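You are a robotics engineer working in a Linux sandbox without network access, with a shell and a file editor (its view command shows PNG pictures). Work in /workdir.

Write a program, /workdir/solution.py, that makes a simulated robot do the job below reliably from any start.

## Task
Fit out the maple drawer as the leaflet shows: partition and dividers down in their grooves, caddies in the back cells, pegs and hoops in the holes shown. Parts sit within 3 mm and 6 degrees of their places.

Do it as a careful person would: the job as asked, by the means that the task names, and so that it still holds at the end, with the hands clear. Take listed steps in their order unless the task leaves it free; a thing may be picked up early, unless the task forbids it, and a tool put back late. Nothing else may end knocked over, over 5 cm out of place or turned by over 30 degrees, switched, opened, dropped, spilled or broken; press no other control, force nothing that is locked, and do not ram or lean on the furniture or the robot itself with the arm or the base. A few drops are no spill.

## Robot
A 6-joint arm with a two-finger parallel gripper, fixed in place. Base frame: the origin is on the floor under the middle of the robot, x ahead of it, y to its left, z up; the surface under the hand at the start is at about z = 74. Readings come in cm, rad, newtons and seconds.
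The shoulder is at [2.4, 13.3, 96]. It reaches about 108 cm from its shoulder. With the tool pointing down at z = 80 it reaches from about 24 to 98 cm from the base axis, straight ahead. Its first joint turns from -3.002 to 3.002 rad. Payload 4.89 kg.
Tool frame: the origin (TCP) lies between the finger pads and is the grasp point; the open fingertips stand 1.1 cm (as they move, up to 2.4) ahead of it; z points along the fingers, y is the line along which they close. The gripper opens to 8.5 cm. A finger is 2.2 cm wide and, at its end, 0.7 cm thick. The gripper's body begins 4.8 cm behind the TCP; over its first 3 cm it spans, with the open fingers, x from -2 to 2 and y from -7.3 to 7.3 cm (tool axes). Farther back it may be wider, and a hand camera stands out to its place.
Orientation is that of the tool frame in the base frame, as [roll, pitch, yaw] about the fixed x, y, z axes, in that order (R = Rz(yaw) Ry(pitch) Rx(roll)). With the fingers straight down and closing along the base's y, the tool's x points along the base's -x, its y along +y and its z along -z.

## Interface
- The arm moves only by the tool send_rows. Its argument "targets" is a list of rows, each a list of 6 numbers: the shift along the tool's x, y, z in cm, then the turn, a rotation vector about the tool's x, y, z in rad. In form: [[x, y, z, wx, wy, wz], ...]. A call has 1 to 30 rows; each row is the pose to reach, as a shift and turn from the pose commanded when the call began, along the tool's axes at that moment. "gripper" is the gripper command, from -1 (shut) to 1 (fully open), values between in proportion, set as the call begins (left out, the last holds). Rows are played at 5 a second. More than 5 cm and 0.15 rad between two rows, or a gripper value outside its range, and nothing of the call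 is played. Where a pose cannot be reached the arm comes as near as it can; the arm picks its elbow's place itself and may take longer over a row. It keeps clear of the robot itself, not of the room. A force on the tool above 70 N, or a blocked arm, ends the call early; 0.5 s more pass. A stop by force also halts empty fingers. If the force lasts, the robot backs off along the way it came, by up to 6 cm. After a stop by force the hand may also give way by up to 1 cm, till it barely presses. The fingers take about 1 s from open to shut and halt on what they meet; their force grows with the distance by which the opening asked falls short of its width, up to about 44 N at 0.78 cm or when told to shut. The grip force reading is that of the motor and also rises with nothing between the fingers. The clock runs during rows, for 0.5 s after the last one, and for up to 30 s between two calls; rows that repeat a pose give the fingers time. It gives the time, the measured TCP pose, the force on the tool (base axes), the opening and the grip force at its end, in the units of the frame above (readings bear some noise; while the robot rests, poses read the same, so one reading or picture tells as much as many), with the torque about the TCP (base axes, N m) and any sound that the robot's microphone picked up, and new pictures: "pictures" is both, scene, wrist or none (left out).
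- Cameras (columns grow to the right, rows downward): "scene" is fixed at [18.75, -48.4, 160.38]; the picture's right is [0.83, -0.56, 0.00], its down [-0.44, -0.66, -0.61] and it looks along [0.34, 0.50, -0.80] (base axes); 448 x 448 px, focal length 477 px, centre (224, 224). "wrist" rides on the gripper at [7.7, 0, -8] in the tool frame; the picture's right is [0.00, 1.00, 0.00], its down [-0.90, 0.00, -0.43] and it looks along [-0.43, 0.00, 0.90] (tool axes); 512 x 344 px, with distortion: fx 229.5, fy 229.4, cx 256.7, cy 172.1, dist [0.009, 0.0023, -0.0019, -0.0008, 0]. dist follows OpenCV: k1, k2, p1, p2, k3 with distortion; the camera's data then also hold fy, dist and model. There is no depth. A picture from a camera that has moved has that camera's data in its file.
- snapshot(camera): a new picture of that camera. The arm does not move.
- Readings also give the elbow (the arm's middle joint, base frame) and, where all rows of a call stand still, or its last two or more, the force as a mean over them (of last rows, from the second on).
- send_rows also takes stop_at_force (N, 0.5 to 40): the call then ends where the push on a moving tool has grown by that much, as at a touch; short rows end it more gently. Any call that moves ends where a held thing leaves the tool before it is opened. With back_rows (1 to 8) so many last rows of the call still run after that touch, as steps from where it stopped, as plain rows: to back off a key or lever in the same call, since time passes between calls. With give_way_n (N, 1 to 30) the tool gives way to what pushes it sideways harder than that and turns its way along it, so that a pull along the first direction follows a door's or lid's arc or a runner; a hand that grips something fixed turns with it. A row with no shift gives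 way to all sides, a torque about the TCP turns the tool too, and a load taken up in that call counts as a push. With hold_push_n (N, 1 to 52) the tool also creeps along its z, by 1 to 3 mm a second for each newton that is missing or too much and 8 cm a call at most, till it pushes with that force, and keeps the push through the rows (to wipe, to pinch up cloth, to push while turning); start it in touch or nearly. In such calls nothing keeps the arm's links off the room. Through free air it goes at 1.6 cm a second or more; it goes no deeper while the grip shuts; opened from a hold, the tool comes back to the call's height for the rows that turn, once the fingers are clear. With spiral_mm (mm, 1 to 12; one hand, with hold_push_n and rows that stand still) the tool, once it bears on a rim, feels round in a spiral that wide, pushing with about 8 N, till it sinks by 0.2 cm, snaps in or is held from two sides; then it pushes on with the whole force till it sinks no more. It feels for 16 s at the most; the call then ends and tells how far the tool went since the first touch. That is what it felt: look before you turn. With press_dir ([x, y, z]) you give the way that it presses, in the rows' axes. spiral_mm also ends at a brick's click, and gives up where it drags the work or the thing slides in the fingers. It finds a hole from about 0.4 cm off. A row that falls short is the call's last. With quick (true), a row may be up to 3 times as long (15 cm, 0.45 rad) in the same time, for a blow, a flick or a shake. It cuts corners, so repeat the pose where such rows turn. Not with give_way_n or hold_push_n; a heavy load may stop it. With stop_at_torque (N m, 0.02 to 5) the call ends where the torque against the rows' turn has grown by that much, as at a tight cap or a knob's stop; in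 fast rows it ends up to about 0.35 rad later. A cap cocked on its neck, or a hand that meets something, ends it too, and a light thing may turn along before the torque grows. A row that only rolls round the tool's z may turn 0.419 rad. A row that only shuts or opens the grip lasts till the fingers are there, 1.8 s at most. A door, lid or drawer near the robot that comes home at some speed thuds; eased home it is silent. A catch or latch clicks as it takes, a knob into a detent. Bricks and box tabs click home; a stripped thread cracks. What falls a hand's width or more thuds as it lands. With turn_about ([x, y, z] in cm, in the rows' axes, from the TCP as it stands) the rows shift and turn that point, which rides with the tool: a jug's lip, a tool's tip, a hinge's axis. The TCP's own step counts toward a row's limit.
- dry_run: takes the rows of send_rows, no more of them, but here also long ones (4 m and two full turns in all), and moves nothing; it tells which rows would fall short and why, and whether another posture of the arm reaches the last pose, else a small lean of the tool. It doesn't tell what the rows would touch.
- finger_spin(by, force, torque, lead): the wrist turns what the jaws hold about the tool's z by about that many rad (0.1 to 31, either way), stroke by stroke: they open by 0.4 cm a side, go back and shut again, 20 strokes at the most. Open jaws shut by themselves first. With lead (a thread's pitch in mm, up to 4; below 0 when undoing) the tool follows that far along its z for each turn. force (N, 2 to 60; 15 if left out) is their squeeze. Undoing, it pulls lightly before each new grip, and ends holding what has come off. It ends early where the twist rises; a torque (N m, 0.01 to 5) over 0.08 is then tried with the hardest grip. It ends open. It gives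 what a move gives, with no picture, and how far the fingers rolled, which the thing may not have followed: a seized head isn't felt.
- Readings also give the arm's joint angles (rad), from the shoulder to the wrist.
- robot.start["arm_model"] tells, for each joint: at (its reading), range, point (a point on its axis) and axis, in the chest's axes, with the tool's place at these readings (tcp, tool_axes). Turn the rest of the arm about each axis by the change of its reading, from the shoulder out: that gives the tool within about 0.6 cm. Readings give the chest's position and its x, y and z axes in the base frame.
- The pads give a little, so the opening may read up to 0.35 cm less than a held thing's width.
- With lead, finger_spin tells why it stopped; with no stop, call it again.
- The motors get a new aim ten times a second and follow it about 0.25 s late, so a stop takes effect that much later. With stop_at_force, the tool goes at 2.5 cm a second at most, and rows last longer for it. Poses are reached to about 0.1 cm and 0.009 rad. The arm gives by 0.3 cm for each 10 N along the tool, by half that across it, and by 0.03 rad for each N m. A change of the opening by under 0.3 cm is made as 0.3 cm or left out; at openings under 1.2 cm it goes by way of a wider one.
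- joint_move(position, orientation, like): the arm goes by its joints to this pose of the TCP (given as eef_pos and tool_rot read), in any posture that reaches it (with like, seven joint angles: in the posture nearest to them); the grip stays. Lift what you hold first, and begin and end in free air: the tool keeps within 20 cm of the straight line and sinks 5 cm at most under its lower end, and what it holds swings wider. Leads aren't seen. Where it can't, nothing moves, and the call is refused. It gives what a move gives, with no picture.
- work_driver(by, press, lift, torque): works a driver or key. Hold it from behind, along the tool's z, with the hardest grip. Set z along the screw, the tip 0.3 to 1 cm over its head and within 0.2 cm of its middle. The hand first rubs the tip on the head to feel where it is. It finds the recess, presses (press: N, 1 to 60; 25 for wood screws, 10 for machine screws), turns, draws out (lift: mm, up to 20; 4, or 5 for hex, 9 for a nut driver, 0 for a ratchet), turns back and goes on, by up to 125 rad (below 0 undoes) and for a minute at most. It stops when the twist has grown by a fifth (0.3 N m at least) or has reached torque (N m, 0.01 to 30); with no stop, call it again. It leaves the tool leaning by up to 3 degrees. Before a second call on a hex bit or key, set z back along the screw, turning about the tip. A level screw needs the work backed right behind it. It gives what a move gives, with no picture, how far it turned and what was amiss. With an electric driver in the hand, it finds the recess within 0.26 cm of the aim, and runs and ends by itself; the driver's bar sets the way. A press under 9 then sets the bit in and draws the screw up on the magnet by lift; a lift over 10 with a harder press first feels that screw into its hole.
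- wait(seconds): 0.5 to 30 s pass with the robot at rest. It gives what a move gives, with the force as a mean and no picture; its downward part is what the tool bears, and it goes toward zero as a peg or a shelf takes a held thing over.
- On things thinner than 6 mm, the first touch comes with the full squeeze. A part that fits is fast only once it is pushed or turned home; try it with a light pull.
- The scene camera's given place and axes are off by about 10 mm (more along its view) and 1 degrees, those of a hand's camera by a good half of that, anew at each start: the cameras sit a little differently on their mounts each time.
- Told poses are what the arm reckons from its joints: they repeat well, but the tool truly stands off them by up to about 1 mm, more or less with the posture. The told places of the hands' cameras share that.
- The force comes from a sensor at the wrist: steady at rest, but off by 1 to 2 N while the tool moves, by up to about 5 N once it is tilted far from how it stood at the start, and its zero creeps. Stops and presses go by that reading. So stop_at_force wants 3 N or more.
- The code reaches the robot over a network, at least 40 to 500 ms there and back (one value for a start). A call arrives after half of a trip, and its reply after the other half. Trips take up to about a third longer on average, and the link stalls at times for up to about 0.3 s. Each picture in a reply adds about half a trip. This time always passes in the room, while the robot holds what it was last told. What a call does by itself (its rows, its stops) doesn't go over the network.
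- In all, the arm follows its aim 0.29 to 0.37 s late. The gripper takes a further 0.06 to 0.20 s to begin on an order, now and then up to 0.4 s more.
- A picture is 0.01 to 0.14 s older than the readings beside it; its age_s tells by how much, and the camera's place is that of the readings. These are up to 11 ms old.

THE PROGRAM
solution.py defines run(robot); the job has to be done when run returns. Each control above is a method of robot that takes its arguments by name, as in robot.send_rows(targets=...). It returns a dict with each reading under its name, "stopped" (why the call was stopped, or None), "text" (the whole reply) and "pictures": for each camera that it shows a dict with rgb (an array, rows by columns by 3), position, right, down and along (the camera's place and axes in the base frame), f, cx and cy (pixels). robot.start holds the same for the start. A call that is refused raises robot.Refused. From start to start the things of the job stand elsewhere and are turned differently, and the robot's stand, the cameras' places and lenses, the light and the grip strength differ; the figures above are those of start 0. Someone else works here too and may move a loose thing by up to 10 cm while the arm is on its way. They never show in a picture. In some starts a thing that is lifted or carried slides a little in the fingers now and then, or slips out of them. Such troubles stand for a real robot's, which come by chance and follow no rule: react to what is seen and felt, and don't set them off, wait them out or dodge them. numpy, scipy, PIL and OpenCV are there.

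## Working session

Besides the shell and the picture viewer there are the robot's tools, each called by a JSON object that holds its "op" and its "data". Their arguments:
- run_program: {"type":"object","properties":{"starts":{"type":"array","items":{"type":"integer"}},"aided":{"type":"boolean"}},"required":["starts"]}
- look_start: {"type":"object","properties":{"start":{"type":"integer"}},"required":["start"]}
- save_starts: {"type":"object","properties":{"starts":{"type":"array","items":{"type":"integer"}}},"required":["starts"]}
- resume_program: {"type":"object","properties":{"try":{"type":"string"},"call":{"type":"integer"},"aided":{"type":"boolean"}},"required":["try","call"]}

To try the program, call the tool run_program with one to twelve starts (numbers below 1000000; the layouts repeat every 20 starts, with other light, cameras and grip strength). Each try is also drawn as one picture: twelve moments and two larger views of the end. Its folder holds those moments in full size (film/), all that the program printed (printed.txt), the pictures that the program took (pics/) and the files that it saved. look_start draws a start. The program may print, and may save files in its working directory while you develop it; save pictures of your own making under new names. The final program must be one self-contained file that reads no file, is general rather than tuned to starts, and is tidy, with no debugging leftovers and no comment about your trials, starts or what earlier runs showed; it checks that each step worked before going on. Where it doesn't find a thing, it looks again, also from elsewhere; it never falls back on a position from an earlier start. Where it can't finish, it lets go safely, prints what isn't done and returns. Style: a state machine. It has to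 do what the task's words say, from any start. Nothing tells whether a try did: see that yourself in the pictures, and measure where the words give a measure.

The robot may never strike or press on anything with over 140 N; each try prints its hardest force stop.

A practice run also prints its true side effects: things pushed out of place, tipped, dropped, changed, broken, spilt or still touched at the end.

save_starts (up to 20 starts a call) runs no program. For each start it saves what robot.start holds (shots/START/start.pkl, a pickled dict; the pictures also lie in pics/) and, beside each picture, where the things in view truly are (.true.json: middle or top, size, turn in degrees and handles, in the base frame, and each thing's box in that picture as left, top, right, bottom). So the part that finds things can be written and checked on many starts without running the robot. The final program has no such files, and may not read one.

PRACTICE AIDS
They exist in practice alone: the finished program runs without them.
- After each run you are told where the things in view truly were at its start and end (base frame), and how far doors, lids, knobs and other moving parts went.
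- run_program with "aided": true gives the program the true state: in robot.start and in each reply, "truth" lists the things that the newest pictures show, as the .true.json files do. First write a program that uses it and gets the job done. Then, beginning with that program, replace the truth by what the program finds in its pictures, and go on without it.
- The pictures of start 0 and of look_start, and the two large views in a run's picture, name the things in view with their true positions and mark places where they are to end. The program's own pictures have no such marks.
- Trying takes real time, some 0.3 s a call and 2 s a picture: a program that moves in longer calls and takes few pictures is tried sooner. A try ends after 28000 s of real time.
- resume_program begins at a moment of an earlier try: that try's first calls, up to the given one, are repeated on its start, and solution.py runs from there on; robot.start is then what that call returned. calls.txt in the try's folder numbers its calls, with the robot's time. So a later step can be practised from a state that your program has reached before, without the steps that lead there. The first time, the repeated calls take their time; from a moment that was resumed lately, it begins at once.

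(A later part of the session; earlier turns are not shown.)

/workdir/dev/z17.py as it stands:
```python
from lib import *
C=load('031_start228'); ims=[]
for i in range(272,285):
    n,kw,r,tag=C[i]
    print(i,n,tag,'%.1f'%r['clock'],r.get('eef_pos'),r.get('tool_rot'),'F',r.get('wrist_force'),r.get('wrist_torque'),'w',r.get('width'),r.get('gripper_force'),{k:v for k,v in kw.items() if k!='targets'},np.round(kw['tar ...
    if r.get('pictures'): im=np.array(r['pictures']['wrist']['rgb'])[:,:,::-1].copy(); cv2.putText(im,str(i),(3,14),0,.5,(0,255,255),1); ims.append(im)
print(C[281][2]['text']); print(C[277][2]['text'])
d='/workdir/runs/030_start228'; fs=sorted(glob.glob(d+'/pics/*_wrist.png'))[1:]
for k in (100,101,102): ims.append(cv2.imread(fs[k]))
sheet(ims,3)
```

View /workdir/dev/t.png

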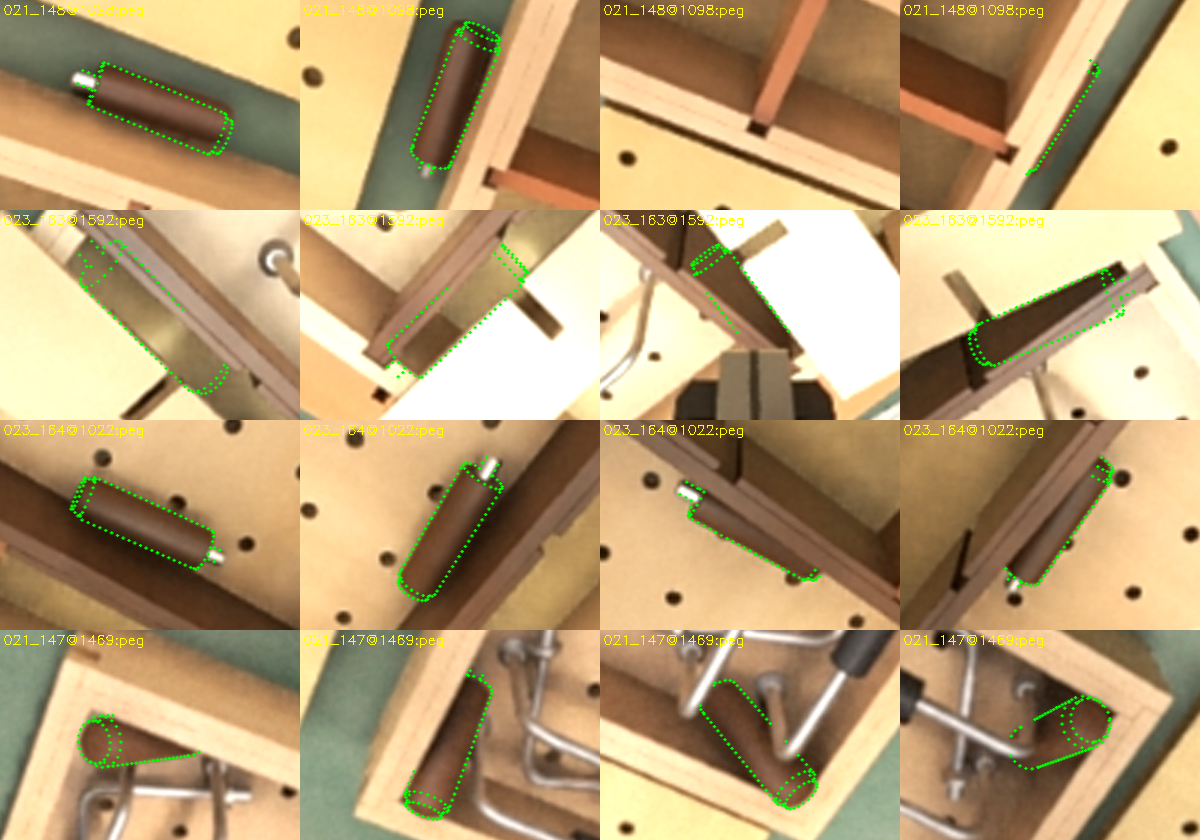

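```bash
cd /workdir/dev && export OMP_NUM_THREADS=1 OPENBLAS_NUM_THREADS=1; sed -i "s/r\['clock'\]/r.get('clock',0)/" z17.py; python z17.py; grep -B4 -A3 "passed its limit" ../runs/021_start142/log.txt ../runs/025_start179/log.txt | cut -c1-200
```

```text
272 snapshot align 0.0 None None F None None w None None {'camera': 'wrist'}  0
273 send_rows align 1685.3 [73.29, 10.13, 85.35] [3.137, -0.803, -2.082] F [0.7, 0.9, -0.5] [-0.11, 0.16, 0.02] w 1.95 35.0 {} [-4.86  0.01  4.82 -0.    0.    0.  ] 5
274 send_rows align 1687.1 [73.27, 10.1, 84.32] [3.137, -0.803, -2.082] F [0.9, 0.9, -0.2] [-0.1, 0.16, 0.0] w 1.95 34.5 {} [-0.72 -0.    0.7  -0.   -0.    0.  ] 3
275 snapshot align 0.0 None None F None None w None None {'camera': 'wrist'}  0
276 send_rows insert 1689.3 [73.26, 10.1, 83.9] [3.137, -0.803, -2.082] F [1.0, 0.8, 0.3] [-0.03, 0.13, -0.01] w 1.95 34.6 {} [-0.32 -0.    0.35  0.    0.   -0.  ] 1
277 send_rows insert 1691.9 [73.3, 10.04, 83.21] [3.137, -0.803, -2.082] F [0.7, 0.6, -0.4] [-0.15, 0.16, 0.0] w 1.95 34.7 {'stop_at_force': 3.5} [-0.9  -0.    0.87  0.    0.    0.  ] 10
278 send_rows insert 1710.3 [73.42, 10.22, 82.23] [3.133, -0.813, -2.073] F [-4.6, -2.2, 9.6] [-0.25, 0.48, -0.05] w 1.95 34.9 {'hold_push_n': 10, 'spiral_mm': 3, 'press_dir': [np.float64(-0.7194429797923976), np.float64(-0.0031898232681101257), np.float64(0.6945441842352106)]} [0. 0. 0. 0. 0. 0.] 10
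279 send_rows insert 1711.9 [73.42, 10.24, 82.23] [3.136, -0.815, -2.07] F [0.7, 0.1, 0.9] [-0.08, 0.13, -0.02] w 1.95 35.1 {'stop_at_force': 6} [-0.3  -0.    0.29  0.    0.    0.  ] 2
280 snapshot insert 0.0 None None F None None w None None {'camera': 'wrist'}  0
281 send_rows release 1715.0 [73.72, 10.07, 82.29] [-3.136, -0.815, -2.072] F [0.7, 0.6, -0.5] [-0.12, 0.15, -0.02] w 3.35 0.0 {'gripper': -0.3203007518796992} [0. 0. 0. 0. 0. 0.] 3
282 send_rows release 1717.6 [76.3, 14.83, 87.43] [-3.134, -0.815, -2.071] F [0.4, 0.7, -0.7] [-0.15, 0.15, 0.01] w 3.35 0.3 {} [ 0.   0.  -7.5  0.   0.   0. ] 7
283 snapshot release 0.0 None None F None None w None None {'camera': 'wrist'}  0
284 send_rows inspect 1723.6 [72.62, 2.99, 100.57] [-3.14, 0.061, -0.956] F [1.7, -0.9, -0.5] [0.15, 0.24, 0.01] w 3.35 0.1 {} [17.86 -2.48 -0.11  0.42 -0.79 -1.07] 20
clock: 1715.0
eef_pos: [73.72, 10.07, 82.29]
tool_rot: [-3.136, -0.815, -2.072]
wrist_force: [0.7, 0.6, -0.5]
mean force: [1.15, -0.17, -0.65]
wrist_torque: [-0.12, 0.15, -0.02]
width: 3.35
gripper_force: 0.0
joint angles: [0.157, 0.963, 0.0, 1.026, 1.417, 2.189, -0.728]
elbow: [40.4, 6.08, 120.19]
joints allow a turn about the tool's z of: [3.665, -2.269]
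chest position: [0.0, 0.01, 95.98]
chest axes: [[1.0, 0.0, 0.0], [0.0, 1.0, 0.0], [0.0, 0.0, 1.0]]
stops so far: 1, the hardest at 70 N
stopped in row 3: the force on the tool passed its limit at 70 N (the readings are from after the stop); the commanded pose is now the measured one
clock: 1691.9
eef_pos: [73.3, 10.04, 83.21]
tool_rot: [3.137, -0.803, -2.082]
wrist_force: [0.7, 0.6, -0.4]
wrist_torque: [-0.15, 0.16, 0.0]
width: 1.95
gripper_force: 34.7
joint angles: [0.152, 0.944, 0.0, 1.033, 1.405, 2.169, -0.724]
elbow: [39.89, 5.91, 120.9]
joints allow a turn about the tool's z of: [3.665, -2.269]
chest position: [0.0, 0.01, 95.98]
chest axes: [[1.0, 0.0, 0.0], [0.0, 1.0, 0.0], [0.0, 0.0, 1.0]]
stopped in row 8: the force on the tool changed by as much as was asked; the commanded pose now lies on the row's line, as far along as the tool got
../runs/021_start142/log.txt-   at pick [ 0.02  0.02 -0.06  2.46 -0.18 -5.4 ] 
../runs/021_start142/log.txt-   track peg sup 0.45 col 0.71 n 64 step [-0.01  0.    0.  ] 0.003 err [-0.01 -0.08  0.43]
../runs/021_start142/log.txt-   closed 2.0 step [ 0.02  0.01 -0.06 -0.   -0.   -0.01]
../runs/021_start142/log.txt-2352.2 carry peg [60.31  8.95 82.32] w 2.0
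../runs/021_start142/log.txt:   LOSE [60.43  9.04 85.63] stopped in row 1: the force on the tool passed its limit at 70 N (the readings are from after the stop); the commanded pose is now the measured
../runs/021_start142/log.txt-2354.5 search peg [60.43  9.04 85.63] w 0.0
../runs/021_start142/log.txt-   drawer edges [-0.05  0.6  -9.5 ] sup 0.88 n 1197 [21, 23, 20, 22] [ 0.    0.   -1.04]
../runs/021_start142/log.txt-   sits partition sup 0.83 col 0.81 [ 0.2  -0.01 -0.05]
--
../runs/025_start179/log.txt- 745.5 centre peg [42.54 -1.78 82.93] w 1.96
../runs/025_start179/log.txt- 745.5 release peg [42.54 -1.78 82.93] w 1.96
../runs/025_start179/log.txt-   drawer edges [ 0.11  0.09 -9.08] sup 0.14 n 148 [0] 
../runs/025_start179/log.txt-   sits peg sup 0.04 col -0.17 [-0.   -0.01 -0.  ]
../runs/025_start179/log.txt:   LOSE [42.61 -1.13 83.55] stopped in row 2: the force on the tool passed its limit at 70 N (the readings are from after the stop); the commanded pose is now the measured
../runs/025_start179/log.txt- 749.3 search peg [42.61 -1.13 83.55] w 3.61
../runs/025_start179/log.txt-   drawer edges [-0.15 -0.08  4.41] sup 0.13 n 1452 [0, 0, 0, 0] 
../runs/025_start179/log.txt-   drawer edges [0.04 0.04 1.17] sup 0.87 n 1482 [8, 7, 7, 6] [-0.01 -0.01 -0.12]
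```

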